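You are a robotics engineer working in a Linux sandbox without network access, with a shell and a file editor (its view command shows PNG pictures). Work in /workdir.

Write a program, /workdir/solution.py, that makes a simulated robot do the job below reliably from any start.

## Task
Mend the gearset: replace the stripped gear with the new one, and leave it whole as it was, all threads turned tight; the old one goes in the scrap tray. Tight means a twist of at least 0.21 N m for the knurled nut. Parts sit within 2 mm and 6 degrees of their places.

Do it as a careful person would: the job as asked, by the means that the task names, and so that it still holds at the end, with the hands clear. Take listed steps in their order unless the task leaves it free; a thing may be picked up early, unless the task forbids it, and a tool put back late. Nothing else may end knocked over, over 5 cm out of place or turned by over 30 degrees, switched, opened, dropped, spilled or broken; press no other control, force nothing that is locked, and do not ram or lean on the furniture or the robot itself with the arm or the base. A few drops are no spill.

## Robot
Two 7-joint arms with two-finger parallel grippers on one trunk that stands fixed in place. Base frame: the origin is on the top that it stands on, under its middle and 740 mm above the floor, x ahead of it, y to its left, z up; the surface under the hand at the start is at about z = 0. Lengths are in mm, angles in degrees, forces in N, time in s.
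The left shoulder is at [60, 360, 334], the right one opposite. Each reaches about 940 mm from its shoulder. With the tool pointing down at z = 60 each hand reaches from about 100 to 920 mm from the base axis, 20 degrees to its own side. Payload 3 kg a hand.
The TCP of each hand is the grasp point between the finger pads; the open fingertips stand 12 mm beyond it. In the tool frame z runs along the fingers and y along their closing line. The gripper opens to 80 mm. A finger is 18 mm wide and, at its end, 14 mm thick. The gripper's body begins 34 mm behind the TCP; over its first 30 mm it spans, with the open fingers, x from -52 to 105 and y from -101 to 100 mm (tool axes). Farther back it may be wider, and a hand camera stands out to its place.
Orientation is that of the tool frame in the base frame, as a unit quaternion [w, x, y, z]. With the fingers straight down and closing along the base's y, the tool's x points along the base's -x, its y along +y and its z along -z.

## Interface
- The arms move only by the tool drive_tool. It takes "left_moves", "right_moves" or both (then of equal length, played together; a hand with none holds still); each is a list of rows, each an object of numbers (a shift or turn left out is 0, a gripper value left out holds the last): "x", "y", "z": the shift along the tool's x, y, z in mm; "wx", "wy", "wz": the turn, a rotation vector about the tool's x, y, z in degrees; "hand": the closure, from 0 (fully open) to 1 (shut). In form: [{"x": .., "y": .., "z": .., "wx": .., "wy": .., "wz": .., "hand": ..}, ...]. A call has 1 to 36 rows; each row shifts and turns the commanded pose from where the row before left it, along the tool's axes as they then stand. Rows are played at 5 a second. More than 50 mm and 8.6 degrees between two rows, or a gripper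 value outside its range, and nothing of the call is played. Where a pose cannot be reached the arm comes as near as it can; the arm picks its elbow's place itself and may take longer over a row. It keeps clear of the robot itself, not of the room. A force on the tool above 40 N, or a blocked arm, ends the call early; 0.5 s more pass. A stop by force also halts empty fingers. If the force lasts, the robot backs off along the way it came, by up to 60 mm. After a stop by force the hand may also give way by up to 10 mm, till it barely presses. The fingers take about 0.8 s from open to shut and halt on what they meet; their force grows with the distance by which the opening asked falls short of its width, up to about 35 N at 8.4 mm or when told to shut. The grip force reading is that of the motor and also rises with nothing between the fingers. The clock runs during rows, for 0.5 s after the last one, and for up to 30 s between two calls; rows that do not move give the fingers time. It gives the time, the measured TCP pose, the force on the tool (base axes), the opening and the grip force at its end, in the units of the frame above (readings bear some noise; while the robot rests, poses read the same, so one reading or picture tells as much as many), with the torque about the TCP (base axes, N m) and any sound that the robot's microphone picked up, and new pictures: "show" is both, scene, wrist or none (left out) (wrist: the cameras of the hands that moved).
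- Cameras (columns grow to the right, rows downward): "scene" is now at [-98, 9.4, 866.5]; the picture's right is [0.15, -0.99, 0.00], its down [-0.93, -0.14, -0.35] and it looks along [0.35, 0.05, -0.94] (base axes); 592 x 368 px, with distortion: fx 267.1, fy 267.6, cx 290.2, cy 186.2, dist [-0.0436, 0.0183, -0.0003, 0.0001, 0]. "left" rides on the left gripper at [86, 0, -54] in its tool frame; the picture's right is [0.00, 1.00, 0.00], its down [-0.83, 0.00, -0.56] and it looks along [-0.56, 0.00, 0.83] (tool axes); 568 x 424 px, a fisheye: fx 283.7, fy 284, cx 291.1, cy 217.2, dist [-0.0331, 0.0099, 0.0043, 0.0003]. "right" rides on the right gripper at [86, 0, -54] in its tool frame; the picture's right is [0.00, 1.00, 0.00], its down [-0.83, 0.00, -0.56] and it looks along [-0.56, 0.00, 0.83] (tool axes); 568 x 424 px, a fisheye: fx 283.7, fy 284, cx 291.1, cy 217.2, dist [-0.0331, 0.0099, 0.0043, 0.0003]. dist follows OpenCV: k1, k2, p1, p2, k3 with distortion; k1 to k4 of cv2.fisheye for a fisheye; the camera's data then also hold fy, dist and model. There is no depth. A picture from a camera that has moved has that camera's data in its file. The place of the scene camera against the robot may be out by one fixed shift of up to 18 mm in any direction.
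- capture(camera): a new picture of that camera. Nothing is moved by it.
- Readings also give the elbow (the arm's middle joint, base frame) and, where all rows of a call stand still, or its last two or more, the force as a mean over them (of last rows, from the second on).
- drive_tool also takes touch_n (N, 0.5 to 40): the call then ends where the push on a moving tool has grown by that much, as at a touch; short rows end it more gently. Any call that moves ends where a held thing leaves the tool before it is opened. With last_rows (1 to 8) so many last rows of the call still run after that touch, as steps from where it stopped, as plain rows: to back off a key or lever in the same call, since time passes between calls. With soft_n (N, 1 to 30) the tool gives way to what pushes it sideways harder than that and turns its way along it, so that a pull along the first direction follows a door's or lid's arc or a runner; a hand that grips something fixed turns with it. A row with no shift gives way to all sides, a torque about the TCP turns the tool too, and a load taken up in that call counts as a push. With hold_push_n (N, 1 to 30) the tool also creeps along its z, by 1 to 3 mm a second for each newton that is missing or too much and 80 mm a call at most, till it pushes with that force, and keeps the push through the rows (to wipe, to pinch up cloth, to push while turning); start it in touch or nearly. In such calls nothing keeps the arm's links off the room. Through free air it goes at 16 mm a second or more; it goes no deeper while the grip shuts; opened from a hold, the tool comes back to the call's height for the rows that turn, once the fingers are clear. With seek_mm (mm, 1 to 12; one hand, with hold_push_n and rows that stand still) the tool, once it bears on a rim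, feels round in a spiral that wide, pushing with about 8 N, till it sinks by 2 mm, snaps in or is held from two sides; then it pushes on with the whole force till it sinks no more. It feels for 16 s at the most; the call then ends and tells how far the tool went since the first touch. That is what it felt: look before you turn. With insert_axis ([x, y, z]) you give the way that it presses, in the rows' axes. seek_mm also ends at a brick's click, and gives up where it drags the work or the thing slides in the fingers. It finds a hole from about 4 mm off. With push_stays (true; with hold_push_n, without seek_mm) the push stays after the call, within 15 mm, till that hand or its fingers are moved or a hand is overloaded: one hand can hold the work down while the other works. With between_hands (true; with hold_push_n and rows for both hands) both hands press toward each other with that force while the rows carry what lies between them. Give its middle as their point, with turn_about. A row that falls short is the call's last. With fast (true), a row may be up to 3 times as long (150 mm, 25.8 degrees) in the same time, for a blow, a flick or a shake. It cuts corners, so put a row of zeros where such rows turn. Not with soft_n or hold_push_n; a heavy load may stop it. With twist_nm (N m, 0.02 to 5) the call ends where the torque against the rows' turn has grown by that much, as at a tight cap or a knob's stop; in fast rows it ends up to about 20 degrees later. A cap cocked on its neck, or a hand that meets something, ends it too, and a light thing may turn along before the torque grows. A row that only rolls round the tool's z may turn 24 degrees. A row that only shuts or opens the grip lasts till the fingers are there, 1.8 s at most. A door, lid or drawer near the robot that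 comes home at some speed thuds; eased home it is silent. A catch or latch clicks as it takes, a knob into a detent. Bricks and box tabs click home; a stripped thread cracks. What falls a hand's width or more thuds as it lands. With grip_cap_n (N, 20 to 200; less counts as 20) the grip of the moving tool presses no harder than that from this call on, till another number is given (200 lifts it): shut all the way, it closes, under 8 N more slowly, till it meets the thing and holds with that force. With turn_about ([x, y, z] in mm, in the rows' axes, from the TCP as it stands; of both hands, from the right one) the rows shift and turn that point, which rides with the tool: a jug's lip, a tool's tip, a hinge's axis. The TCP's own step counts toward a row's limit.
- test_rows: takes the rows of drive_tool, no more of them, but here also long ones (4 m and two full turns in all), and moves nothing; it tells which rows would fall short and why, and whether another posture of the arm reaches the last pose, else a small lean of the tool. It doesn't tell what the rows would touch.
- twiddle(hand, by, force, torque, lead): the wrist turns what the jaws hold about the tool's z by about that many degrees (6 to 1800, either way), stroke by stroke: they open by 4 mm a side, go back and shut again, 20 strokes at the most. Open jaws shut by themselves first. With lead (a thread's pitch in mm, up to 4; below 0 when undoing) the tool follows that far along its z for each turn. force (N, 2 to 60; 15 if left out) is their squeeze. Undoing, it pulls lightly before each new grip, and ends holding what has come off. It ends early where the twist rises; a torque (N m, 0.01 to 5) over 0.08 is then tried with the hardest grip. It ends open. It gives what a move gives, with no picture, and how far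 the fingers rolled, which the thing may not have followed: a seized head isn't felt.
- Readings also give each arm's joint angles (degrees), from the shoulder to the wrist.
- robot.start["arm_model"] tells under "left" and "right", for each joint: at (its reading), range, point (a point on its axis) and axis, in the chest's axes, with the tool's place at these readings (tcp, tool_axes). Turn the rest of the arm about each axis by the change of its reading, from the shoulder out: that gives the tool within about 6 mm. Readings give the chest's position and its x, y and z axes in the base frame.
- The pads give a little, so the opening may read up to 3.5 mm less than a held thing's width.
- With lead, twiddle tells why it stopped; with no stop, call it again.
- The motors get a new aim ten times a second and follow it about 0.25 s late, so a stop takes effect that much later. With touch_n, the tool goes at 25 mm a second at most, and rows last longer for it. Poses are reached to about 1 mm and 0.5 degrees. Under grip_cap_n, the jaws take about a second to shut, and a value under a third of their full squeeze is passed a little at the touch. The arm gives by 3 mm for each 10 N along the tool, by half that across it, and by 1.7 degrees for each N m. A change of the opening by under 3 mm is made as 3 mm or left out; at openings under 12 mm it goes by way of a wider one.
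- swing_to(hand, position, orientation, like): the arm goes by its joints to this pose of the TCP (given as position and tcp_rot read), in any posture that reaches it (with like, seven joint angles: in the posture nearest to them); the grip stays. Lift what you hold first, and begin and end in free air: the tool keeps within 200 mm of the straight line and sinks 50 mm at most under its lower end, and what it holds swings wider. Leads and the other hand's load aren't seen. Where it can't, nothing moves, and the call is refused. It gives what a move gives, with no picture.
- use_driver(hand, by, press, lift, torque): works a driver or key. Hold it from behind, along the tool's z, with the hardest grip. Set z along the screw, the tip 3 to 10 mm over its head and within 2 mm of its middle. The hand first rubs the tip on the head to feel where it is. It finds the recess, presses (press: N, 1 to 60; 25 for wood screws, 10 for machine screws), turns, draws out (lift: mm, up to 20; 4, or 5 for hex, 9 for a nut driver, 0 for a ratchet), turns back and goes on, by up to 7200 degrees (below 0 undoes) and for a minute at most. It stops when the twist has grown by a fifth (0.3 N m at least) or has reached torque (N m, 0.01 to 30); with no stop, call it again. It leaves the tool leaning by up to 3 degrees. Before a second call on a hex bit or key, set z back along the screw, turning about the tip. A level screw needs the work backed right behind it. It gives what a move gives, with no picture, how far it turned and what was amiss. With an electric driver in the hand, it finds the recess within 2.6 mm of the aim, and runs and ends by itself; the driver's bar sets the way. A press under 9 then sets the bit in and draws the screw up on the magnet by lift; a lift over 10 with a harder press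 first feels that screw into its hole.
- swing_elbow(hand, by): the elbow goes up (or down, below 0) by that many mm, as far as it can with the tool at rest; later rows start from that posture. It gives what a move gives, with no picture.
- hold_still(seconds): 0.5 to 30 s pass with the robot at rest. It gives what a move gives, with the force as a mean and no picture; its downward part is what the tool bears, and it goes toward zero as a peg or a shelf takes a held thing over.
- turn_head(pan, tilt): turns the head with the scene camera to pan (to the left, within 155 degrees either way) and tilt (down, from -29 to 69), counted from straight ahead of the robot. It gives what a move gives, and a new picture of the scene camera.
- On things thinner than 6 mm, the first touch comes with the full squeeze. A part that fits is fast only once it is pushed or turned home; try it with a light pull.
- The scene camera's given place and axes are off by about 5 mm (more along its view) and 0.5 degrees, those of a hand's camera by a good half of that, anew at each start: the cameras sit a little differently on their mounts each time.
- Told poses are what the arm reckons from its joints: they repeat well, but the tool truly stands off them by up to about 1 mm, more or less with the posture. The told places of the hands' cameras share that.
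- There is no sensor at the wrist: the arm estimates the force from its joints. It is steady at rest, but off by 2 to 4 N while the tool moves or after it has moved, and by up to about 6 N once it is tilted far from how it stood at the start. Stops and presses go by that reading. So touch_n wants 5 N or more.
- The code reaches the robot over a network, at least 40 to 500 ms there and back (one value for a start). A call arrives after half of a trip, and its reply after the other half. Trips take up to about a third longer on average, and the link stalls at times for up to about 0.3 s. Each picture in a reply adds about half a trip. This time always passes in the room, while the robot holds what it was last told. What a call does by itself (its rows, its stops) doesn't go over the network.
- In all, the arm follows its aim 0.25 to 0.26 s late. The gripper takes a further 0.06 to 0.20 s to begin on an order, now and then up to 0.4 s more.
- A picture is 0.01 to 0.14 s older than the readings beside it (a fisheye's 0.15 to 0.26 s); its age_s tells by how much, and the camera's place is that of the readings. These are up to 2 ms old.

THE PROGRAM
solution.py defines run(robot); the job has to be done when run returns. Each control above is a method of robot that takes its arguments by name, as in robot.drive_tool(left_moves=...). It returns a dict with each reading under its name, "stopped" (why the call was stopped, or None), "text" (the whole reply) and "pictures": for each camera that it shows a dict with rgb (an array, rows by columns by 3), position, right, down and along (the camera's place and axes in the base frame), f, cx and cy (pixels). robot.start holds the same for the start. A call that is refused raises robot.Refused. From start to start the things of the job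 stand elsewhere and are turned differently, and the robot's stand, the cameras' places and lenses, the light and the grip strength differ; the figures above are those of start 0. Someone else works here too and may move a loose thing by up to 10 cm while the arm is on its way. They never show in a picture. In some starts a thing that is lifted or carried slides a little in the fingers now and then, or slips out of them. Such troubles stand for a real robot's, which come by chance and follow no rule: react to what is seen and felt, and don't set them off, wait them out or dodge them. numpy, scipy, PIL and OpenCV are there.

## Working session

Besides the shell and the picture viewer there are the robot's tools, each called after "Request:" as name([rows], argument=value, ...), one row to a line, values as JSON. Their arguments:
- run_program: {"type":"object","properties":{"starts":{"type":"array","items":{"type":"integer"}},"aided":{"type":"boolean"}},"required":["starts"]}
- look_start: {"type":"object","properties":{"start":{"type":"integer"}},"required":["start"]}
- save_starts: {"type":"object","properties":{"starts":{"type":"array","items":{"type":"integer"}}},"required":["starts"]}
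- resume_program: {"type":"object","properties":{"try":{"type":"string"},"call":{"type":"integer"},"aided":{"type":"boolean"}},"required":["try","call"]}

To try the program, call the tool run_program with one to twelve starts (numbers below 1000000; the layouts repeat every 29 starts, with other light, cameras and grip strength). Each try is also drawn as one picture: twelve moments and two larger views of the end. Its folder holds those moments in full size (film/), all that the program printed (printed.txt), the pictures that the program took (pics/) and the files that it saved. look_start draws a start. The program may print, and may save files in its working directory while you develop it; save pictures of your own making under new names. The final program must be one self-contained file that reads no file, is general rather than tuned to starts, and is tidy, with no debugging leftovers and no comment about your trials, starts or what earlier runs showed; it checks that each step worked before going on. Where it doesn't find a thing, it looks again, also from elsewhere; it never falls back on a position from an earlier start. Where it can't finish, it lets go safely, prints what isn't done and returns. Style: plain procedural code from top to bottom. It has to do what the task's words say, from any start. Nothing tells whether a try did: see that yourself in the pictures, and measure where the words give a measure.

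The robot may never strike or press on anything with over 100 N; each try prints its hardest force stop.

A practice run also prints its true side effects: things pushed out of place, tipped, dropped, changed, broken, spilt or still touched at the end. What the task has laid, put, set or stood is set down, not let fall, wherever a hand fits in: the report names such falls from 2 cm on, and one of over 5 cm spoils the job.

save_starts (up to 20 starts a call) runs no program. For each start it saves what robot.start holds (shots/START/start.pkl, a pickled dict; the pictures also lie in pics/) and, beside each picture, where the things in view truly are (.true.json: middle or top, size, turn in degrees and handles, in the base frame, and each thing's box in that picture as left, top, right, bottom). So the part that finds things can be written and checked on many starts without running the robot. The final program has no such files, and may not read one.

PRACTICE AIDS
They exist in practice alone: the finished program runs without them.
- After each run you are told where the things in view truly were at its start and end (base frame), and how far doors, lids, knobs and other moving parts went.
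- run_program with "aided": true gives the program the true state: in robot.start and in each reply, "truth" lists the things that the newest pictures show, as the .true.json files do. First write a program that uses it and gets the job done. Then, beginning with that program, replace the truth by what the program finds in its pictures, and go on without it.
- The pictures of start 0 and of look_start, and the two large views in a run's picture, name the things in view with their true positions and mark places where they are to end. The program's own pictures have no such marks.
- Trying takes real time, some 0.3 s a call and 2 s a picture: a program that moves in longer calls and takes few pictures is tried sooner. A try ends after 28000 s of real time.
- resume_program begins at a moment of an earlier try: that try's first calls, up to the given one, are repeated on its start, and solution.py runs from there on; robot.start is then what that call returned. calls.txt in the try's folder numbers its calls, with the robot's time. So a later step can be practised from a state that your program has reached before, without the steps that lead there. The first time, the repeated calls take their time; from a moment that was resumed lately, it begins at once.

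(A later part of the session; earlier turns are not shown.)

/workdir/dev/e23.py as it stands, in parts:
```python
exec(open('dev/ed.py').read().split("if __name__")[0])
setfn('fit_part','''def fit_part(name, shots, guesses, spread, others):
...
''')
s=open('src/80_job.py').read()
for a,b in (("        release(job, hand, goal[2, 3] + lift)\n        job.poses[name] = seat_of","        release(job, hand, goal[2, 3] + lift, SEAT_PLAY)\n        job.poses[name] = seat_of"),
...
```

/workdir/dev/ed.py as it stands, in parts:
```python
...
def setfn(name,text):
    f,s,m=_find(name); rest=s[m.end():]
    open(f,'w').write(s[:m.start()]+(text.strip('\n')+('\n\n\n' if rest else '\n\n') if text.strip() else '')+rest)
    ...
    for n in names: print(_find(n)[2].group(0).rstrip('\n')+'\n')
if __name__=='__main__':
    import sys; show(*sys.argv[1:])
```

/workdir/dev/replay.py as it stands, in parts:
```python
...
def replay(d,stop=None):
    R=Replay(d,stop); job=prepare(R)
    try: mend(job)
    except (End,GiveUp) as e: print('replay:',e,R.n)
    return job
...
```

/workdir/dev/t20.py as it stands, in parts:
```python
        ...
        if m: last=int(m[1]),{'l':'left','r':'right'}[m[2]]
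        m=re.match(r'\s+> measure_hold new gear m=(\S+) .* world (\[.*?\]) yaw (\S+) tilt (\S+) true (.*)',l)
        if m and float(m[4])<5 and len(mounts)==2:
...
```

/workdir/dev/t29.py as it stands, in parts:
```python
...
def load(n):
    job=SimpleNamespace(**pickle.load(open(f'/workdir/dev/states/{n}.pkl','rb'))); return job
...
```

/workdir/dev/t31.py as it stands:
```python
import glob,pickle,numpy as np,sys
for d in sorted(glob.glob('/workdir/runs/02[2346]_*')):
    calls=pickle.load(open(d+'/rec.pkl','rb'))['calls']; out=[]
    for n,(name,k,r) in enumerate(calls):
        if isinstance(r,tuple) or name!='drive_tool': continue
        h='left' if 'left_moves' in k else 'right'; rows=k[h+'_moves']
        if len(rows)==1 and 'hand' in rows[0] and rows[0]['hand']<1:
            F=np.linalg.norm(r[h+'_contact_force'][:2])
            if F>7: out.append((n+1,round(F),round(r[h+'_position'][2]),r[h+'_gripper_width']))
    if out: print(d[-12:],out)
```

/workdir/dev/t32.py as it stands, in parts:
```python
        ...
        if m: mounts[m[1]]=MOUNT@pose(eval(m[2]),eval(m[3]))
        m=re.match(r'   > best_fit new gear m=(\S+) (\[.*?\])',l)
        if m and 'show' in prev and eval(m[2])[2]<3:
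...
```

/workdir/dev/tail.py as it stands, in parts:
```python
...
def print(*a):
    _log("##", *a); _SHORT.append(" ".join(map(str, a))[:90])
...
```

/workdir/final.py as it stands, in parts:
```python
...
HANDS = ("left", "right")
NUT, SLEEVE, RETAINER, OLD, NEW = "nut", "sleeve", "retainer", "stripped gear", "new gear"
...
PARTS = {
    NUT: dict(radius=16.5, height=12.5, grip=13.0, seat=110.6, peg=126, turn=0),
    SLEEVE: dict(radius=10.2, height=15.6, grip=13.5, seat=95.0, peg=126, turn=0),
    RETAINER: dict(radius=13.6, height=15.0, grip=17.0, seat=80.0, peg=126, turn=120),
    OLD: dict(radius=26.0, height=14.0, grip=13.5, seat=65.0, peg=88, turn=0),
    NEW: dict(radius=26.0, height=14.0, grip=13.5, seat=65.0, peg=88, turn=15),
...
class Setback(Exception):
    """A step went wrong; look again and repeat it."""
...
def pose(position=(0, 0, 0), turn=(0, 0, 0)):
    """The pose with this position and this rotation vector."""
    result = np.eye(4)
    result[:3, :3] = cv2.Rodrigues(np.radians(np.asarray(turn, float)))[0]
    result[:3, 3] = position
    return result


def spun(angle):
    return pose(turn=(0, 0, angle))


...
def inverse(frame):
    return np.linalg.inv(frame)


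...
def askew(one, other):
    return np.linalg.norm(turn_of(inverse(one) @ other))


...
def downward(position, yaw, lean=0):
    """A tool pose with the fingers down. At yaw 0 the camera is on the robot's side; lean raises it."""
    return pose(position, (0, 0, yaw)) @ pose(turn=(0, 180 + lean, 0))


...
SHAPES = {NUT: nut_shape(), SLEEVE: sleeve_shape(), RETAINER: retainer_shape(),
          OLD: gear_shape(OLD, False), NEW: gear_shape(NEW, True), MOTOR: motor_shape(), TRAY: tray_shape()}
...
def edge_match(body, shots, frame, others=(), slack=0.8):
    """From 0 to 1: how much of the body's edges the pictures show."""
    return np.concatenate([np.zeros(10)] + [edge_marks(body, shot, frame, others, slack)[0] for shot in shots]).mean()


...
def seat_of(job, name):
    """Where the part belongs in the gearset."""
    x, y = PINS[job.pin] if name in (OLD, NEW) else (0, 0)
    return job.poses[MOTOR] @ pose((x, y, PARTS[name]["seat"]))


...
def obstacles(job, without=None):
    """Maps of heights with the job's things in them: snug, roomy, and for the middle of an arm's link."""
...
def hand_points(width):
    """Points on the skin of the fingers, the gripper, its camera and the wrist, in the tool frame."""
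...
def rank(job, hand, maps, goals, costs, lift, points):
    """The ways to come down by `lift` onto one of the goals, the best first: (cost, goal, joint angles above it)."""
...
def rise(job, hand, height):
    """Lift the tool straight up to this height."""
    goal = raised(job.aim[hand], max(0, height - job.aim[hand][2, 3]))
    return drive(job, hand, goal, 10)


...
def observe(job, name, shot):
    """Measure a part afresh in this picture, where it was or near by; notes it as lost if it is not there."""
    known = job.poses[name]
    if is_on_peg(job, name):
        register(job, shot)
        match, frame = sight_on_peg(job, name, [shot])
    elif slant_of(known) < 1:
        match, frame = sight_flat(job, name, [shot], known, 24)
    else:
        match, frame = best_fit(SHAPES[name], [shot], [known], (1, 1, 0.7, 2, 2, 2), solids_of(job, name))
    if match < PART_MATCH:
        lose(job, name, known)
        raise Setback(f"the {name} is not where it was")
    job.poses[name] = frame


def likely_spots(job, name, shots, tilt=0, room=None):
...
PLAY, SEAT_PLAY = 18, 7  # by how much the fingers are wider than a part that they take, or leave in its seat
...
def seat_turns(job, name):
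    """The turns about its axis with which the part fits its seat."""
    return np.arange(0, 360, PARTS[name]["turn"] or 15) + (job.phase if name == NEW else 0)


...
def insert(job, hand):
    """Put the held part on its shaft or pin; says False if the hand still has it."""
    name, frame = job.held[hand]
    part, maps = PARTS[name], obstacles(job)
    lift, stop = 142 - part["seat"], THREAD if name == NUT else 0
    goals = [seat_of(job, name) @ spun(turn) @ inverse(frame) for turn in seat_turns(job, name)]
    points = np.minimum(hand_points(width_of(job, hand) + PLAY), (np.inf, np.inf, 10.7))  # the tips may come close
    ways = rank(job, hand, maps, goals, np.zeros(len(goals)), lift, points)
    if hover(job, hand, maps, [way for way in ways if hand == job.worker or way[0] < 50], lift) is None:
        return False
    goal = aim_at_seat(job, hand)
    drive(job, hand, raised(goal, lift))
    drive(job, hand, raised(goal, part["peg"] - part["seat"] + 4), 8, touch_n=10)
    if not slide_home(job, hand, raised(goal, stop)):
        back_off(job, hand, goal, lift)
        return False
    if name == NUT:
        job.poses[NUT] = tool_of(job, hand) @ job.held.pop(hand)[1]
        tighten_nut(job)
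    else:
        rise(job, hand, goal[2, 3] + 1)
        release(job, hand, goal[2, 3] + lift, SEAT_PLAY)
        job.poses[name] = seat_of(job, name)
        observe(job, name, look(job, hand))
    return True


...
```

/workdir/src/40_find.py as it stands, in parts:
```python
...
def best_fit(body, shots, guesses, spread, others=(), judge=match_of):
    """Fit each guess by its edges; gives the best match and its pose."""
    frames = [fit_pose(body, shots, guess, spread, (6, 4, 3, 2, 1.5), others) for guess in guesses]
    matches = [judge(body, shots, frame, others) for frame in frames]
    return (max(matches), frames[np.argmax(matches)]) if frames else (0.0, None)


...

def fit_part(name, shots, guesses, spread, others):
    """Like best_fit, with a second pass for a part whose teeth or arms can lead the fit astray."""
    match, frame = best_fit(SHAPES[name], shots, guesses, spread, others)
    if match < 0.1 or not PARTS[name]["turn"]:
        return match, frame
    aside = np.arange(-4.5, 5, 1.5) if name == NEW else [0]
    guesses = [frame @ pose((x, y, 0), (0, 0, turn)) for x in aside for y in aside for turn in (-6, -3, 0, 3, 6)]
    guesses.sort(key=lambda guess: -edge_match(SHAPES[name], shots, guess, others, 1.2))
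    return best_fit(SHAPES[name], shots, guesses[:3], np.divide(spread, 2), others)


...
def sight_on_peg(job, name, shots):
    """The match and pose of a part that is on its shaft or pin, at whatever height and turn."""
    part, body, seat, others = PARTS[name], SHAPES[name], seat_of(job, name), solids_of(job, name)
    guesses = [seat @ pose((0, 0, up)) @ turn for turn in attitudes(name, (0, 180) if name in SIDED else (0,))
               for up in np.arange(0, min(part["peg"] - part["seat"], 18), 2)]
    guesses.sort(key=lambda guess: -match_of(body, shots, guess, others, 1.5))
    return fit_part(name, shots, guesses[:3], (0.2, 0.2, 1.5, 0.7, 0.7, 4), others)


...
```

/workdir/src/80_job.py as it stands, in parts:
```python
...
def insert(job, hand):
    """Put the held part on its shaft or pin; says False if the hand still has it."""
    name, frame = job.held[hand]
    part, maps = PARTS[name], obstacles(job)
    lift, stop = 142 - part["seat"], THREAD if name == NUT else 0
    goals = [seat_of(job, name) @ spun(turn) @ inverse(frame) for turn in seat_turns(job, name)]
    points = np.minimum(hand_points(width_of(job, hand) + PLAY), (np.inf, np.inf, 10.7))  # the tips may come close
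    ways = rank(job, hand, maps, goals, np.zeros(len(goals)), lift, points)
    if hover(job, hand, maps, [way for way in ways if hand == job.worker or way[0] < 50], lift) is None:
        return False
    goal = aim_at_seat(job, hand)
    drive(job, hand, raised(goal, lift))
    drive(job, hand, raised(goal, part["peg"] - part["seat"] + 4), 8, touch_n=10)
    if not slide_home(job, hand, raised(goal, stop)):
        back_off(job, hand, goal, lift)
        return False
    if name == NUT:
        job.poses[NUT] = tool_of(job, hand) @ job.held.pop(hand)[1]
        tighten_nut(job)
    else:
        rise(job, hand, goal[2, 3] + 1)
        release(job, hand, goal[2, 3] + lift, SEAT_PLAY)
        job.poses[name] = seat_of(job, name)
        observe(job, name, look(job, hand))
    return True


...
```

```bash
cd /workdir && cat > dev/t33.py <<'E'
import glob,pickle,numpy as np,sys,re
for d in sorted(glob.glob('/workdir/runs/02[23468]_*')):
    calls=pickle.load(open(d+'/rec.pkl','rb'))['calls']
    for n,(name,k,r) in enumerate(calls):
        if isinstance(r,tuple) or 'seek_mm' not in k: continue
        h='left' if 'left_moves' in k else 'right'; p=calls[n-1][2]
        print(d[-12:],n+1,h[0],'w',r[h+'_gripper_width'],'z',p[h+'_position'][2],'->',r[h+'_position'][2],'dxy',np.round(np.subtract(r[h+'_position'],p[h+'_position'])[:2],1),'F',round(r[h+'_contact_force'][2]),'j4',round(r[h+'_joint angles'][3]),'dt',round(r['time_s']-p['time_s']),re.sub(r'stopped in row \d \(\w+ hand\): ','',(r['stopped'] or ''))[:60])
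E
python dev/t33.py
```

```text
022_start102 227 l w 51.2 z 98.8 -> 80.5 dxy [-1.   0.2] F 3 j4 168 dt 5 the force on the tool passed its limit at 56 N (the readings
022_start102 229 l w 51.2 z 80.7 -> 80.5 dxy [ 0.1 -0.1] F -4 j4 168 dt 1 the force on the tool passed its limit at 40 N (the readings
022_start102 331 r w 20.1 z 120.3 -> 107.9 dxy [ 0.1 -0.4] F -1 j4 146 dt 3 it sank and bears again, or is held from two sides; the comm
022_start104 237 r w 50.6 z 96.4 -> 77.7 dxy [ 0.3 -0.3] F -1 j4 159 dt 7 it sank and bears again, or is held from two sides; the comm
022_start105 216 l w 50.4 z 104.1 -> 84.8 dxy [-0.1  0.3] F 0 j4 159 dt 6 it sank and bears again, or is held from two sides; the comm
022_start106 218 l w 50.9 z 91.7 -> 89.2 dxy [0.2 0.1] F 0 j4 151 dt 8 it sank and bears again, or is held from two sides; the comm
022_start106 220 l w 50.9 z 88.6 -> 88.5 dxy [ 0.2 -0.2] F 12 j4 151 dt 17 
022_start106 250 l w 50.4 z 80.6 -> 80.5 dxy [-0.4  0.2] F 0 j4 151 dt 4 it sank and bears again, or is held from two sides; the comm
022_start106 252 l w 50.4 z 80.1 -> 80.9 dxy [0.2 0.3] F 6 j4 151 dt 17 
022_start106 274 l w 27.1 z 103.8 -> 103.9 dxy [-0.7  0.5] F 2 j4 149 dt 4 it sank and bears again, or is held from two sides; the comm
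022_start108 260 l w 50.8 z 80.6 -> 79.7 dxy [-0.5  0.2] F -1 j4 136 dt 5 it sank and bears again, or is held from two sides; the comm
022_start108 262 l w 50.8 z 79.4 -> 80.8 dxy [-0.1 -0.2] F 11 j4 134 dt 17 
022_start111 219 l w 50.7 z 92.1 -> 89.4 dxy [ 0.  -0.2] F 5 j4 151 dt 17 
022_start111 221 l w 50.7 z 88.6 -> 88.7 dxy [ 0.  -0.2] F -1 j4 151 dt 6 it sank and bears again, or is held from two sides; the comm
022_start111 246 l w 50.3 z 80.6 -> 80.2 dxy [0.3 0.3] F -1 j4 151 dt 5 it sank and bears again, or is held from two sides; the comm
023_start114 225 l w 50.8 z 99.5 -> 89.7 dxy [3.2 0.6] F 1 j4 151 dt 6 it sank and bears again, or is held from two sides; the comm
023_start114 227 l w 50.8 z 87.1 -> 86.4 dxy [0.2 0.1] F 1 j4 152 dt 5 it sank and bears again, or is held from two sides; the comm
023_start121 262 l w 20.4 z 137.9 -> 107.8 dxy [1.2 0. ] F 2 j4 149 dt 8 it sank and bears again, or is held from two sides; the comm
/024_start68 368 l w 50.7 z 96.8 -> 78.0 dxy [-0.3  0.1] F 2 j4 151 dt 8 it sank and bears again, or is held from two sides; the comm
/024_start71 402 r w 27.3 z 102.4 -> 96.5 dxy [-0.4 -0.1] F 0 j4 157 dt 5 it sank and bears again, or is held from two sides; the comm
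/026_start73 261 l w 50.5 z 97.6 -> 76.6 dxy [0.6 0.2] F 2 j4 167 dt 8 the force on the tool passed its limit at 40 N (the readings
028_start123 217 l w 50.7 z 96.9 -> 77.6 dxy [-0.2 -0.2] F 0 j4 151 dt 8 it sank and bears again, or is held from two sides; the comm
028_start128 241 l w 50.7 z 96.8 -> 77.4 dxy [-0.4  0.6] F -1 j4 133 dt 8 it sank and bears again, or is held from two sides; the comm
028_start129 264 r w 50.4 z 97.0 -> 77.3 dxy [-0.7  0.1] F 2 j4 159 dt 3 it sank and bears again, or is held from two sides; the comm
028_start129 303 r w 50.4 z 96.4 -> 76.5 dxy [-0.3 -0.1] F 2 j4 159 dt 4 it sank and bears again, or is held from two sides; the comm
028_start129 361 r w 50.4 z 95.9 -> 76.3 dxy [-0.5 -0.2] F 4 j4 159 dt 4 it sank and bears again, or is held from two sides; the comm
028_start131 234 l w 50.6 z 101.1 -> 76.3 dxy [0.2 0.5] F 5 j4 167 dt 8 the force on the tool passed its limit at 43 N (the readings
```

```bash
cd /workdir && grep -h "measure_hold new gear" runs/028_*/log.txt runs/026_*/log.txt | sed 's/   > measure_hold new gear//; s/, /,/g' | cut -c1-150; awk '/^25[0-9] /,/^37[0-9] /' runs/028_start129/log.txt | grep -v "swing\|best_fit\|register" | sed -E 's/ j=\[[^]]*\]//; s/stopped in row ([0-9]+) \([a-z]+ hand\): the force on the tool changed.*/TOUCH/; s/, /,/g; s/\.0\b//g' | cut -c1-130 | head -64
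```

```text
 m=0.39 [-0.1,-0.1,13.7] axis [0.1,-0.1] world [208.8,-39.8,141.6] yaw 0.2 tilt 0.2 true None
 m=0.21 [-0.1,0.1,13.7] axis [0.1,-0.0] world [208.0,-40.6,141.9] yaw 30.1 tilt 0.2 true None
 m=0.41 [0.5,0.2,13.4] axis [0.1,0.1] world [208.9,-39.4,141.6] yaw -89.8 tilt 0.2 true None
 m=0.43 [0.2,0.2,13.9] axis [-0.0,-0.2] world [208.7,-40.3,141.1] yaw 0.5 tilt 0.1 true None
 m=0.38 [-0.2,0.2,13.9] axis [0.0,-0.2] world [208.4,-40.1,141.8] yaw 59.5 tilt 0.1 true None
 m=0.37 [0.2,-0.1,13.3] axis [-0.3,0.0] world [208.1,-39.5,142.9] yaw 150.0 tilt 0.2 true None
 m=0.50 [-0.5,-0.1,13.5] axis [-0.2,0.0] world [208.6,-39.8,141.8] yaw -134.5 tilt 0.2 true None
 m=0.38 [-0.3,-0.2,13.0] axis [-0.0,0.1] world [208.9,-140.1,141.6] yaw -60.0 tilt 0.2 true None
 m=0.36 [0.5,-0.2,13.1] axis [-0.1,0.1] world [208.3,-139.4,142.0] yaw 0.7 tilt 0.1 true None
 m=0.39 [0.0,-0.1,13.2] axis [-0.1,-0.1] world [157.9,10.6,142.4] yaw -103.9 tilt 0.5 true None
 m=0.45 [0.2,0.1,13.6] axis [0.1,-0.0] world [157.8,10.2,142.9] yaw 0.4 tilt 0.2 true None
 m=0.40 [-0.1,0.1,12.7] axis [-0.0,0.1] world [157.8,9.9,141.9] yaw 0.3 tilt 0.3 true None
 m=0.45 [-0.5,0.2,12.9] axis [0.0,-0.1] world [157.8,9.7,142.9] yaw 0.4 tilt 0.0 true None
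 m=0.38 [0.0,0.1,13.1] axis [0.1,-0.1] world [158.2,10.2,142.4] yaw 0.8 tilt 0.2 true None
 m=0.38 [-0.2,0.2,13.1] axis [-0.1,-0.3] world [158.4,9.9,141.8] yaw 0.4 tilt 0.2 true None
 m=0.43 [-0.1,0.2,12.6] axis [-0.1,0.1] world [157.8,10.5,142.3] yaw 0.3 tilt 0.1 true None
 m=0.32 [-0.1,0.1,13.5] axis [-0.2,-0.0] world [207.5,9.1,141.8] yaw 15.3 tilt 0.4 true None
 m=0.30 [0.1,0.1,13.7] axis [-0.1,-0.0] world [208.5,10.2,141.7] yaw 0.4 tilt 0.2 true None
 m=0.45 [-0.1,-0.1,17.4] axis [-0.1,0.1] world [208.8,59.9,137.4] yaw -134.5 tilt 0.1 true None
 m=0.41 [-0.1,0.2,13.4] axis [-0.1,-0.3] world [208.1,-39.8,141.4] yaw 1.3 tilt 0.3 true None
 m=0.44 [0.1,0.1,16.5] axis [-0.0,0.0] world [208.0,-40.3,139.0] yaw 0.2 tilt 0.1 true None
 m=0.50 [0.0,0.1,13.6] axis [-0.2,-0.2] world [158.5,9.3,142.0] yaw -179.6 tilt 0.2 true None
 m=0.46 [0.1,0.1,13.0] axis [0.1,-0.0] world [158.6,9.6,142.5] yaw 1.0 tilt 0.2 true None
 m=0.52 [0.4,0.1,12.9] axis [0.0,0.0] world [158.3,9.4,141.6] yaw 0.6 tilt 0.1 true None
 m=0.53 [-0.0,0.1,13.2] axis [0.0,0.1] world [158.5,10.2,141.4] yaw 0.9 tilt 0.3 true None
 m=0.51 [-0.4,0.1,13.6] axis [-0.1,0.0] world [158.2,9.1,141.7] yaw 0.5 tilt 0.3 true None
 m=0.33 [-0.3,-0.1,13.0] axis [-0.0,-0.2] world [207.8,-39.9,141.7] yaw 60.0 tilt 0.2 true ([208.0,-40.0,149.0],179.0,0)
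 m=0.34 [0.1,-0.1,13.2] axis [-0.1,0.1] world [208.3,9.1,142.0] yaw 120.0 tilt 0.1 true ([208.0,10.0,149.0],60.0,180)
 m=0.30 [0.0,-0.1,13.4] axis [0.1,0.3] world [207.8,60.3,140.8] yaw 150.7 tilt 0.0 true ([209.0,60.0,148.0],61.0,0)
 m=0.32 [-0.2,-0.2,12.7] axis [-0.2,0.2] world [158.6,10.2,142.3] yaw -30.1 tilt 0.2 true ([159.0,10.0,149.0],120.0,0)
252 drive r t=468 p=[156.1,10.4,154.5] w=68.8 F=[0,-0,2] {'show': 'wrist'} 
253 drive r t=471 p=[156.1,10.4,154.5] w=68.8 F=[0,0,2]  
254 drive r t=474 p=[156.4,10.2,101.7] w=68.8 F=[-1,1,3] {'touch_n': 15} 
255 drive r t=476 p=[156,10.5,77.3] w=68.8 F=[-0,0,2] {'touch_n': 10} 
256 drive r t=477 p=[156,10.5,77.4] w=50.4 F=[-0,0,2]  
257 drive r t=480 p=[156.4,9.8,155.1] w=50.4 F=[-0,-0,-1]  
   > rank right 24->12 cost 2 at [158,10,79]
260 drive r t=482 p=[157.6,10.3,156.5] w=50.4 F=[-1,-0,-1] {'show': 'wrist'} 
   > measure_hold new gear m=0.45 [0.2,0.1,13.6] axis [0.1,-0] world [157.8,10.2,142.9] yaw 0.4 tilt 0.2 true None
   > tooth_phase 0.2
   > tooth_phase -0.1
261 drive r t=483 p=[157.8,9.7,155.5] w=50.4 F=[-1,-0,1]  
262 drive r t=486 p=[157.6,10,106.2] w=50.4 F=[-0,0,2] {'touch_n': 10} 
263 drive r t=488 p=[157.2,10.4,97] w=50.4 F=[-2,-1,3] {'touch_n': 8} TOUCH
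264 drive r t=491 p=[156.5,10.5,77.3] w=50.4 F=[-1,-0,2] {'hold_push_n': 10,'seek_mm': 3,'insert_axis': [-0.0017398173191814862,0.
265 drive r t=492 p=[156.4,10.4,79.4] w=50.4 F=[-1,-0,-0]  
266 drive r t=493 p=[156.4,10.5,79.4] w=57.6 F=[-1,-0,0]  
267 drive r t=496 p=[156.5,10.3,155.8] w=57.6 F=[-0,0,-0]  
268 drive r t=496 p=[156.6,10.3,155.5] w=57.6 F=[-0,0,-0] {'show': 'wrist'} 
   > rank left 48->24 cost 61 at [157,10,76]
   > rank right 48->20 cost 2 at [157,10,76]
269 drive r t=499 p=[156.6,10.3,155.6] w=69.6 F=[-0,0,-0]  
272 drive r t=502 p=[156.5,10.4,154.2] w=69.6 F=[1,-0,1] {'show': 'wrist'} 
273 drive r t=504 p=[157.8,10.4,156] w=69.6 F=[0,0,0]  
274 drive r t=507 p=[157.5,10,102.7] w=69.6 F=[0,0,3] {'touch_n': 15} 
275 drive r t=508 p=[158.1,10,77.6] w=69.6 F=[-2,-1,2] {'touch_n': 10} 
276 drive r t=510 p=[158.1,10.1,77.5] w=50.4 F=[-2,-1,2]  
277 drive r t=512 p=[157.7,10.2,154.5] w=50.4 F=[-1,-0,-0]  
   > rank right 24->12 cost 2 at [158,10,78]
280 drive r t=515 p=[158,10,154.6] w=50.4 F=[-1,0,-0] {'show': 'wrist'} 
   > measure_hold new gear m=0.40 [-0.1,0.1,12.7] axis [-0,0.1] world [157.8,9.9,141.9] yaw 0.3 tilt 0.3 true None
   > tooth_phase 0.2
   > tooth_phase -0.3
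281 drive r t=516 p=[158,10,154.6] w=50.4 F=[-1,0,0]  
282 drive r t=519 p=[158,10.1,104.6] w=50.4 F=[-1,0,2] {'touch_n': 10} 
283 drive r t=522 p=[158.3,10.7,77.6] w=50.4 F=[-1,-1,2] {'touch_n': 8} 
284 drive r t=523 p=[158.1,10.4,78.6] w=50.4 F=[-1,-0,1]  
285 drive r t=525 p=[158.1,10.4,78.6] w=57.6 F=[-1,-0,1]  
286 drive r t=527 p=[158.3,9.5,155.6] w=57.6 F=[-1,-1,-0]  
287 drive r t=528 p=[158.3,9.5,155.2] w=57.6 F=[-1,-1,-1] {'show': 'wrist'} 
   > rank left 48->24 cost 62 at [157,10,76]
   > rank right 48->20 cost 2 at [157,10,76]
288 drive r t=530 p=[158.3,9.5,155.2] w=69.6 F=[-1,-1,-1]  
291 drive r t=533 p=[156.5,10.3,154.8] w=69.6 F=[-1,-1,-0] {'show': 'wrist'} 
292 drive r t=535 p=[156.5,10.4,154.8] w=69.6 F=[-0,-1,-0]  
293 drive r t=538 p=[156.5,10.4,101.2] w=69.6 F=[-0,-1,2] {'touch_n': 15} 
294 drive r t=539 p=[157.2,10.5,76.9] w=69.6 F=[-2,-1,2] {'touch_n': 10} 
295 drive r t=541 p=[157.2,10.4,76.9] w=50.4 F=[-2,-1,2]  
296 drive r t=543 p=[156.9,9.6,154.9] w=50.4 F=[-0,1,-0]  
   > rank right 24->12 cost 2 at [159,10,79]
299 drive r t=546 p=[158.3,9.8,155.8] w=50.4 F=[-2,-0,-0] {'show': 'wrist'} 
   > measure_hold new gear m=0.45 [-0.5,0.2,12.9] axis [0,-0.1] world [157.8,9.7,142.9] yaw 0.4 tilt 0 true None
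   > tooth_phase 0.1
   > tooth_phase -0.7
300 drive r t=547 p=[158.2,9.7,154.6] w=50.4 F=[-1,1,1]  
301 drive r t=550 p=[158.6,10.3,104.7] w=50.4 F=[-1,-0,2] {'touch_n': 10} 
302 drive r t=552 p=[157.6,10.7,96.4] w=50.4 F=[-1,-0,3] {'touch_n': 8} TOUCH
303 drive r t=556 p=[157.3,10.6,76.5] w=50.4 F=[-1,-0,2] {'hold_push_n': 10,'seek_mm': 3,'insert_axis': [0.0001299701068754187,0.0
304 drive r t=557 p=[157,10.5,79.1] w=50.4 F=[-1,-1,1]  
305 drive r t=558 p=[157,10.5,79.1] w=57.6 F=[-1,-1,1]  
306 drive r t=560 p=[156.6,9.6,155.5] w=57.6 F=[-2,0,-0]  
307 drive r t=561 p=[156.6,9.6,155.3] w=57.6 F=[-2,0,-0] {'show': 'wrist'} 
   > rank left 48->24 cost 61 at [157,10,76]
   > rank right 48->20 cost 2 at [157,10,76]
```

```bash
cd /workdir && for s in 129 133 128 130 132 127; do echo == $s; grep -A1 "register" runs/028_start$s/log.txt | grep -B1 "best_fit new" | grep -v "^--" | sed 's/ true None//; s/, /,/g; s/   > //' | paste - - | cut -c1-130 | head -5; grep "best_fit new gear" runs/028_start$s/log.txt | awk -F'[][,]' '$4>50' | sed 's/ true None//; s/, /,/g; s/   > best_fit new gear//' | awk 'NR%2==0' | head -8; done; for d in runs/02[23]_*; do grep -c "measure_hold new gear" $d/log.txt; done | tr '\n' ' '
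```

```text
== 129
register [194.4,10.4,-0.0] yaw 0.3 tilt 0.1 m=0.70	best_fit new gear m=0.67 [158.3,10.2,64.9] yaw 0.2 tilt 0.5
register [193.8,10.2,0.1] yaw -0.1 tilt 0.0 m=0.66	best_fit new gear m=0.73 [157.7,10.3,65.2] yaw -0.6 tilt 0.5
register [194.3,10.1,0.1] yaw -0.1 tilt 0.1 m=0.69	best_fit new gear m=0.74 [158.2,10.2,64.8] yaw -0.1 tilt 0.4
register [194.1,10.2,-0.1] yaw -0.1 tilt 0.0 m=0.65	best_fit new gear m=0.75 [158.1,10.3,64.5] yaw -0.0 tilt 0.3
register [194.2,9.9,-0.1] yaw -0.2 tilt 0.1 m=0.68	best_fit new gear m=0.75 [158.1,10.1,64.7] yaw -0.1 tilt 0.5
 m=0.71 [156.8,10.2,63.0] yaw 0.2 tilt 0.4
 m=0.75 [156.3,10.3,63.3] yaw -0.5 tilt 0.4
 m=0.75 [156.7,10.2,62.9] yaw -0.1 tilt 0.3
 m=0.75 [158.1,10.3,64.5] yaw -0.0 tilt 0.4
 m=0.77 [156.7,10.2,62.8] yaw -0.1 tilt 0.5
 m=0.74 [156.8,10.4,63.0] yaw -0.1 tilt 0.6
 m=0.74 [156.6,10.3,62.6] yaw -0.3 tilt 0.3
 m=0.75 [158.1,10.3,64.4] yaw -0.1 tilt 0.4
== 133
register [194.6,9.8,-0.2] yaw -0.1 tilt 0.0 m=0.69	best_fit new gear m=0.74 [158.5,9.9,64.6] yaw -0.2 tilt 0.4
register [194.6,10.0,-0.3] yaw 0.0 tilt 0.0 m=0.68	best_fit new gear m=0.75 [158.5,10.0,64.4] yaw -0.0 tilt 0.4
register [194.5,9.7,-0.1] yaw -0.1 tilt 0.0 m=0.67	best_fit new gear m=0.76 [158.5,9.9,64.9] yaw -0.1 tilt 0.5
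register [194.4,9.4,-0.3] yaw 0.1 tilt 0.1 m=0.67	best_fit new gear m=0.75 [158.4,9.6,64.7] yaw 0.1 tilt 0.5
register [194.6,9.6,-0.1] yaw -0.1 tilt 0.0 m=0.67	best_fit new gear m=0.74 [158.5,9.8,64.9] yaw -0.5 tilt 0.5
 m=0.77 [157.1,9.9,62.7] yaw -0.1 tilt 0.3
 m=0.76 [158.5,10.0,64.4] yaw 0.0 tilt 0.5
 m=0.78 [157.1,9.9,62.9] yaw -0.1 tilt 0.3
 m=0.77 [158.4,9.6,64.7] yaw 0.1 tilt 0.6
 m=0.76 [157.1,9.8,62.9] yaw -0.6 tilt 0.3
 m=0.75 [158.5,10.0,64.7] yaw -0.4 tilt 0.4
 m=0.78 [156.9,9.5,62.8] yaw -0.5 tilt 0.3
 m=0.76 [158.4,9.5,64.9] yaw -0.6 tilt 0.4
== 128
register [244.4,-140.1,-0.1] yaw -0.0 tilt 0.0 m=0.72	best_fit new gear m=0.71 [208.3,-140.0,64.9] yaw 0.1 tilt 0.5
register [244.4,-140.1,-0.4] yaw 0.1 tilt 0.0 m=0.70	best_fit new gear m=0.70 [208.3,-140.0,64.6] yaw 0.3 tilt 0.5
register [244.4,-140.3,-0.0] yaw 0.1 tilt 0.0 m=0.72	best_fit new gear m=0.70 [208.3,-140.3,65.1] yaw -0.1 tilt 0.3
 m=0.75 [206.9,-140.1,63.0] yaw 0.2 tilt 0.5
 m=0.71 [208.3,-140.0,64.5] yaw 0.3 tilt 0.6
 m=0.71 [208.3,-140.3,65.0] yaw -0.1 tilt 0.4
== 130
register [243.9,10.1,-0.0] yaw -0.1 tilt 0.0 m=0.67	best_fit new gear m=0.75 [207.9,10.0,64.8] yaw 0.0 tilt 0.4
register [244.2,9.9,-0.1] yaw -0.2 tilt 0.0 m=0.65	best_fit new gear m=0.73 [208.1,10.0,64.8] yaw -0.1 tilt 0.4
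register [244.1,10.0,-0.3] yaw -0.1 tilt 0.0 m=0.67	best_fit new gear m=0.72 [208.0,10.1,64.6] yaw -0.0 tilt 0.4
 m=0.78 [206.4,10.1,62.9] yaw 0.1 tilt 0.3
 m=0.74 [208.1,9.9,64.7] yaw -0.2 tilt 0.5
 m=0.72 [208.0,10.0,64.6] yaw -0.0 tilt 0.5
== 132
register [243.9,-40.6,0.0] yaw -0.2 tilt 0.1 m=0.69	best_fit new gear m=0.69 [207.8,-40.4,64.9] yaw -0.2 tilt 0.6
register [244.1,-40.6,-0.1] yaw -0.2 tilt 0.1 m=0.69	best_fit new gear m=0.70 [208.0,-40.4,64.8] yaw -0.3 tilt 0.5
register [243.9,-40.7,-0.1] yaw -0.2 tilt 0.0 m=0.71	best_fit new gear m=0.72 [207.8,-40.4,64.8] yaw -0.3 tilt 0.7
 m=0.73 [206.3,-40.4,63.0] yaw -0.3 tilt 0.5
 m=0.70 [207.9,-40.4,64.8] yaw -0.3 tilt 0.6
 m=0.72 [207.8,-40.4,64.8] yaw -0.3 tilt 0.8
== 127
register [244.4,-39.7,-0.4] yaw -0.1 tilt 0.1 m=0.70	best_fit new gear m=0.70 [208.3,-39.6,64.2] yaw -0.7 tilt 0.4
 m=0.71 [208.3,-39.6,64.1] yaw -0.7 tilt 0.5
1 1 2 1 1 1 2 0 2 1 1 2 1 1 1 1 1 1 1 1 1 1 1 1 
```

```bash
cd /workdir && cat > dev/e24.py <<'E'
exec(open('dev/ed.py').read().split("if __name__")[0])
setfn('fit_part','''def fit_part(name, shots, guesses, spread, others, loose=True):
    """Like best_fit, with a second pass for a part whose teeth or arms can lead the fit astray."""
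    match, frame = best_fit(SHAPES[name], shots, guesses, spread, others)
    if match < 0.1 or not PARTS[name]["turn"]:
        return match, frame
    aside = np.arange(-4.5, 5, 1.5) if loose and name == NEW else [0]
    guesses = [frame @ pose((x, y, 0), (0, 0, turn)) for x in aside for y in aside for turn in (-6, -3, 0, 3, 6)]
    guesses.sort(key=lambda guess: -edge_match(SHAPES[name], shots, guess, others, 1.2))
    return best_fit(SHAPES[name], shots, guesses[:3], np.divide(spread, 2), others)
''')
for f,a,b in (('src/40_find.py',"(0.2, 0.2, 1.5, 0.7, 0.7, 4), others)","(0.2, 0.2, 1.5, 0.7, 0.7, 4), others, loose=False)"),
 ('src/80_job.py',"        rise(job, hand, goal[2, 3] + 1)\n","        rise(job, hand, min(goal[2, 3] + 1, job.aim[hand][2, 3] + 2))\n")):
    s=open(f).read(); assert s.count(a)==1; open(f,'w').write(s.replace(a,b))
E
python dev/e24.py; ./build.sh; python dev/t31.py | grep 028; sed -i 's/02\[2346\]/02[89]/' dev/t31.py; python dev/t31.py; grep -h "best_fit new gear" runs/028_start12[3-7]/log.txt | awk -F'[][,]' '$4<50' | sed 's/ true None//; s/, /,/g; s/   > best_fit new gear//' | awk 'NR%2==0' | head -12
```

```text
1952 final.py
 m=0.69 [325.2,-153.3,-0.4] yaw 4.5 tilt 0.1
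 m=0.69 [181.3,-195.6,0.0] yaw -5.5 tilt 0.0
 m=0.73 [309.9,-231.8,-0.1] yaw -5.5 tilt 0.0
 m=0.69 [399.5,-199.0,-0.3] yaw -3.4 tilt 0.0
 m=0.82 [367.0,109.7,-0.5] yaw 2.4 tilt 0.1
 m=0.47 [369.5,110.8,1.9] yaw -57.5 tilt 11.4
 m=0.24 [367.0,105.8,15.6] yaw -152.6 tilt 36.4
 m=0.23 [361.9,106.1,20.7] yaw 123.2 tilt 70.9
 m=0.24 [369.8,118.1,19.4] yaw -28.4 tilt 86.3
 m=0.12 [363.7,110.1,16.9] yaw 0.6 tilt 3.6
 m=0.08 [366.1,113.3,26.2] yaw -1.6 tilt 3.9
 m=0.82 [367.0,109.7,-0.5] yaw 2.4 tilt 0.0
```

View /workdir/runs/028_start125/film.png

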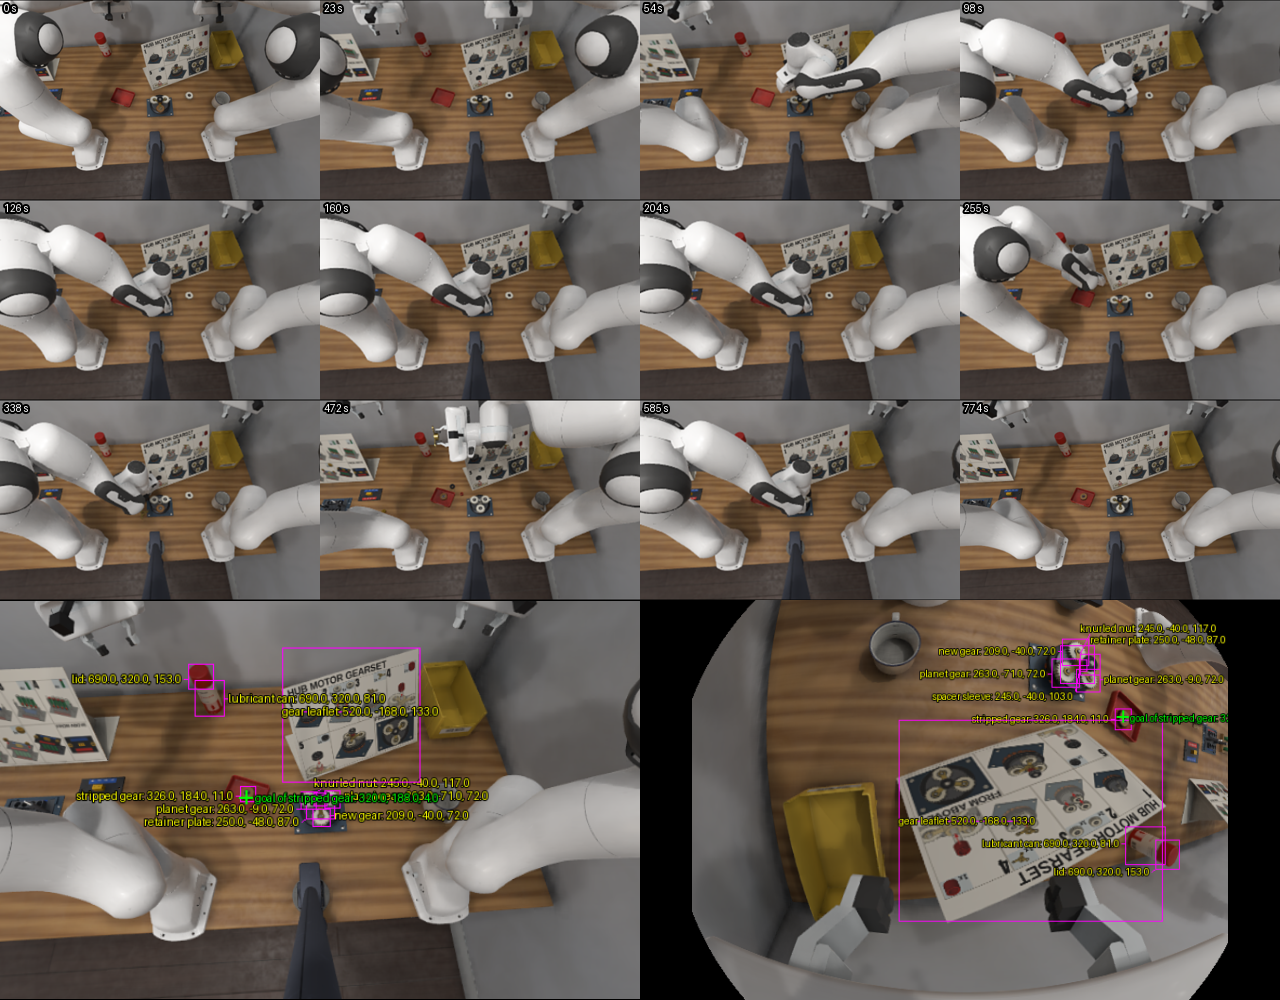

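```bash
cd /workdir && ls dev/jobs | head -3; cat > dev/t34.py <<'E'
exec(open('/workdir/dev/replay.py').read())
for f in sorted(glob.glob('/workdir/dev/jobs/*.pkl'))[::2]:
    j=pickle.load(open(f,'rb')); job=j if isinstance(j,SimpleNamespace) else SimpleNamespace(**j)
    job.barred={h:[] for h in HANDS}
    for n in (NUT,SLEEVE,RETAINER): job.poses.pop(n)
    maps=obstacles(job); out=[]
    points = np.minimum(hand_points(27+PLAY), (np.inf, np.inf, 10.7))
    for yaw in range(0,360,15):
        g=downward(seat_of(job,RETAINER)[:3,3]+(0,0,17),yaw)
        w=rank(job,job.worker,maps,[g],[0],62,points); out.append(f"{w[0][0]:3.0f}" if w else "  -")
    print(f[-8:-4],job.worker[0],*out)
E
python dev/t34.py; for s in 122 129 132; do grep -h "rank [a-z]* 3->" runs/028_start$s/log.txt | cut -c1-120; done
```

```text
019_start12.pkl
019_start25.pkl
019_start26.pkl
rt12 l   5   5   6  10  24  12   5   1   0   0   1   1   1   2   2   2   3   3   3   3   4   4   4   5
rt26 l   5   5   6  11  24  12   5   1   0   1   1   1   1   2   2   2   3   3   3   4   4   4   4   5
rt28 l   5   5   6  13   -   -  12   1   0   1   1   1   1   2   2   2   3   3   3   4   4   4   4   5
art1 l   5   5   6  25   -   -   7   1   0   1   1   1   2   2   2   2   3   3   3   4   4   4   5   5
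rt11 l   5   5   6  13   -   -  12   1   0   0   1   1   1   2   2   2   3   3   3   3   4   4   4   5
art3 l   5   5   6  13   -   -  12   1   0   0   1   1   1   2   2   2   3   3   3   3   4   4   4   5
art5 l   5   5   6  13   -   -  12   1   0   0   1   1   1   2   2   2   3   3   3   3   4   4   4   5
art7 l   5   5   6  13   -   -  12   0   0   0   1   1   1   2   2   2   3   3   3   3   4   4   4   5
art9 l   3   4   4  12   -   -  13   2   2   2   2   1   1   1   0   1   1   1   2   2   2   3   3   3
t101 r   5   5   4   4   4   3   3   3   3   2   2   2   1   1   1   0   0   1   -   -   -  11   6   5
t103 l   3   4   4  12   -   -  13   3   2   2   2   1   1   1   0   1   1   1   2   2   2   3   3   3
t105 r   3   3   3   2   2   2   1   1   1   1   0   1   1   1   1   2   2   3   -   -   -  10   4   4
t107 r   5   5   5   4   4   4   3   3   3   2   2   2   2   1   1   1   0   1   -   -   -  11   6   5
t109 l   5   5   6  13   -   -  12   1   0   0   1   1   1   2   2   2   3   3   3   3   4   4   4   5
t111 l   3   4   4  12   -   -  13   3   2   2   2   1   1   1   0   1   1   1   2   2   2   3   3   3
   > rank left 3->9 cost 4 at [245.0, -40.0, 96.0] j=[65.0, -0.0, 0.0, 149.0, 0.0, 31.0, -55.0]
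   > rank right 3->9 cost 3 at [194.0, 10.0, 97.0] j=[70.0, -7.0, 0.0, 157.0, -0.0, 30.0, -50.0]
   > rank left 3->8 cost 2 at [244.0, -41.0, 97.0] j=[65.0, -0.0, 0.0, 149.0, -0.0, 31.0, -130.0]
```

```bash
cd /workdir && cat > dev/e25.py <<'E'
for f,a,b in (('src/70_survey.py','''        raise Setback(f"the {name} is not where it was")
    job.poses[name] = frame
''','''        raise Setback(f"the {name} is not where it was")
    alike = [frame @ spun(turn) for turn in range(0, 360, PARTS[name]["turn"] or 360)]
    job.poses[name] = min(alike, key=lambda other: askew(known, other))
'''),
 ('src/80_job.py','''    goals = [seat_of(job, name) @ spun(turn) @ inverse(frame) for turn in seat_turns(job, name)]
''','''    goals = [seat_of(job, name) @ spun(turn) @ inverse(frame) for turn in seat_turns(job, name)]
    costs = 30 * (seat_turns(job, name) != 0) * (name == RETAINER)  # each arm back on its own pin
'''),
 ('src/80_job.py',"ways = rank(job, hand, maps, goals, np.zeros(len(goals)), lift, points)","ways = rank(job, hand, maps, goals, costs, lift, points)")):
    s=open(f).read(); assert s.count(a)==1,a; open(f,'w').write(s.replace(a,b))
E
python dev/e25.py; ./build.sh; python dev/ed.py insert observe; python -m pyflakes final.py; python - <<'E'
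import ast,re
s=open('/workdir/final.py').read(); t=ast.parse(s)
names=[n.name for n in t.body if isinstance(n,ast.FunctionDef)]+[x.id for n in t.body if isinstance(n,ast.Assign) for tg in n.targets for x in ast.walk(tg) if isinstance(x,ast.Name)]
print([n for n in names if len(re.findall(r'\b'+n+r'\b',s))<2], len(names), len(set(names)))
E
```

```text
1954 final.py
def insert(job, hand):
    """Put the held part on its shaft or pin; says False if the hand still has it."""
    name, frame = job.held[hand]
    part, maps = PARTS[name], obstacles(job)
    lift, stop = 142 - part["seat"], THREAD if name == NUT else 0
    goals = [seat_of(job, name) @ spun(turn) @ inverse(frame) for turn in seat_turns(job, name)]
    costs = 30 * (seat_turns(job, name) != 0) * (name == RETAINER)  # each arm back on its own pin
    points = np.minimum(hand_points(width_of(job, hand) + PLAY), (np.inf, np.inf, 10.7))  # the tips may come close
    ways = rank(job, hand, maps, goals, costs, lift, points)
    if hover(job, hand, maps, [way for way in ways if hand == job.worker or way[0] < 50], lift) is None:
        return False
    goal = aim_at_seat(job, hand)
    drive(job, hand, raised(goal, lift))
    drive(job, hand, raised(goal, part["peg"] - part["seat"] + 4), 8, touch_n=10)
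    if not slide_home(job, hand, raised(goal, stop)):
        back_off(job, hand, goal, lift)
        return False
    if name == NUT:
        job.poses[NUT] = tool_of(job, hand) @ job.held.pop(hand)[1]
        tighten_nut(job)
    else:
        rise(job, hand, min(goal[2, 3] + 1, job.aim[hand][2, 3] + 2))
        release(job, hand, goal[2, 3] + lift, SEAT_PLAY)
        job.poses[name] = seat_of(job, name)
        observe(job, name, look(job, hand))
    return True

def observe(job, name, shot):
    """Measure a part afresh in this picture, where it was or near by; notes it as lost if it is not there."""
    known = job.poses[name]
    if is_on_peg(job, name):
        register(job, shot)
        match, frame = sight_on_peg(job, name, [shot])
    elif slant_of(known) < 1:
        match, frame = sight_flat(job, name, [shot], known, 24)
    else:
        match, frame = best_fit(SHAPES[name], [shot], [known], (1, 1, 0.7, 2, 2, 2), solids_of(job, name))
    if match < PART_MATCH:
        lose(job, name, known)
        raise Setback(f"the {name} is not where it was")
    alike = [frame @ spun(turn) for turn in range(0, 360, PARTS[name]["turn"] or 360)]
    job.poses[name] = min(alike, key=lambda other: askew(known, other))
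[] 213 213
python3.13: No module named pyflakes
```

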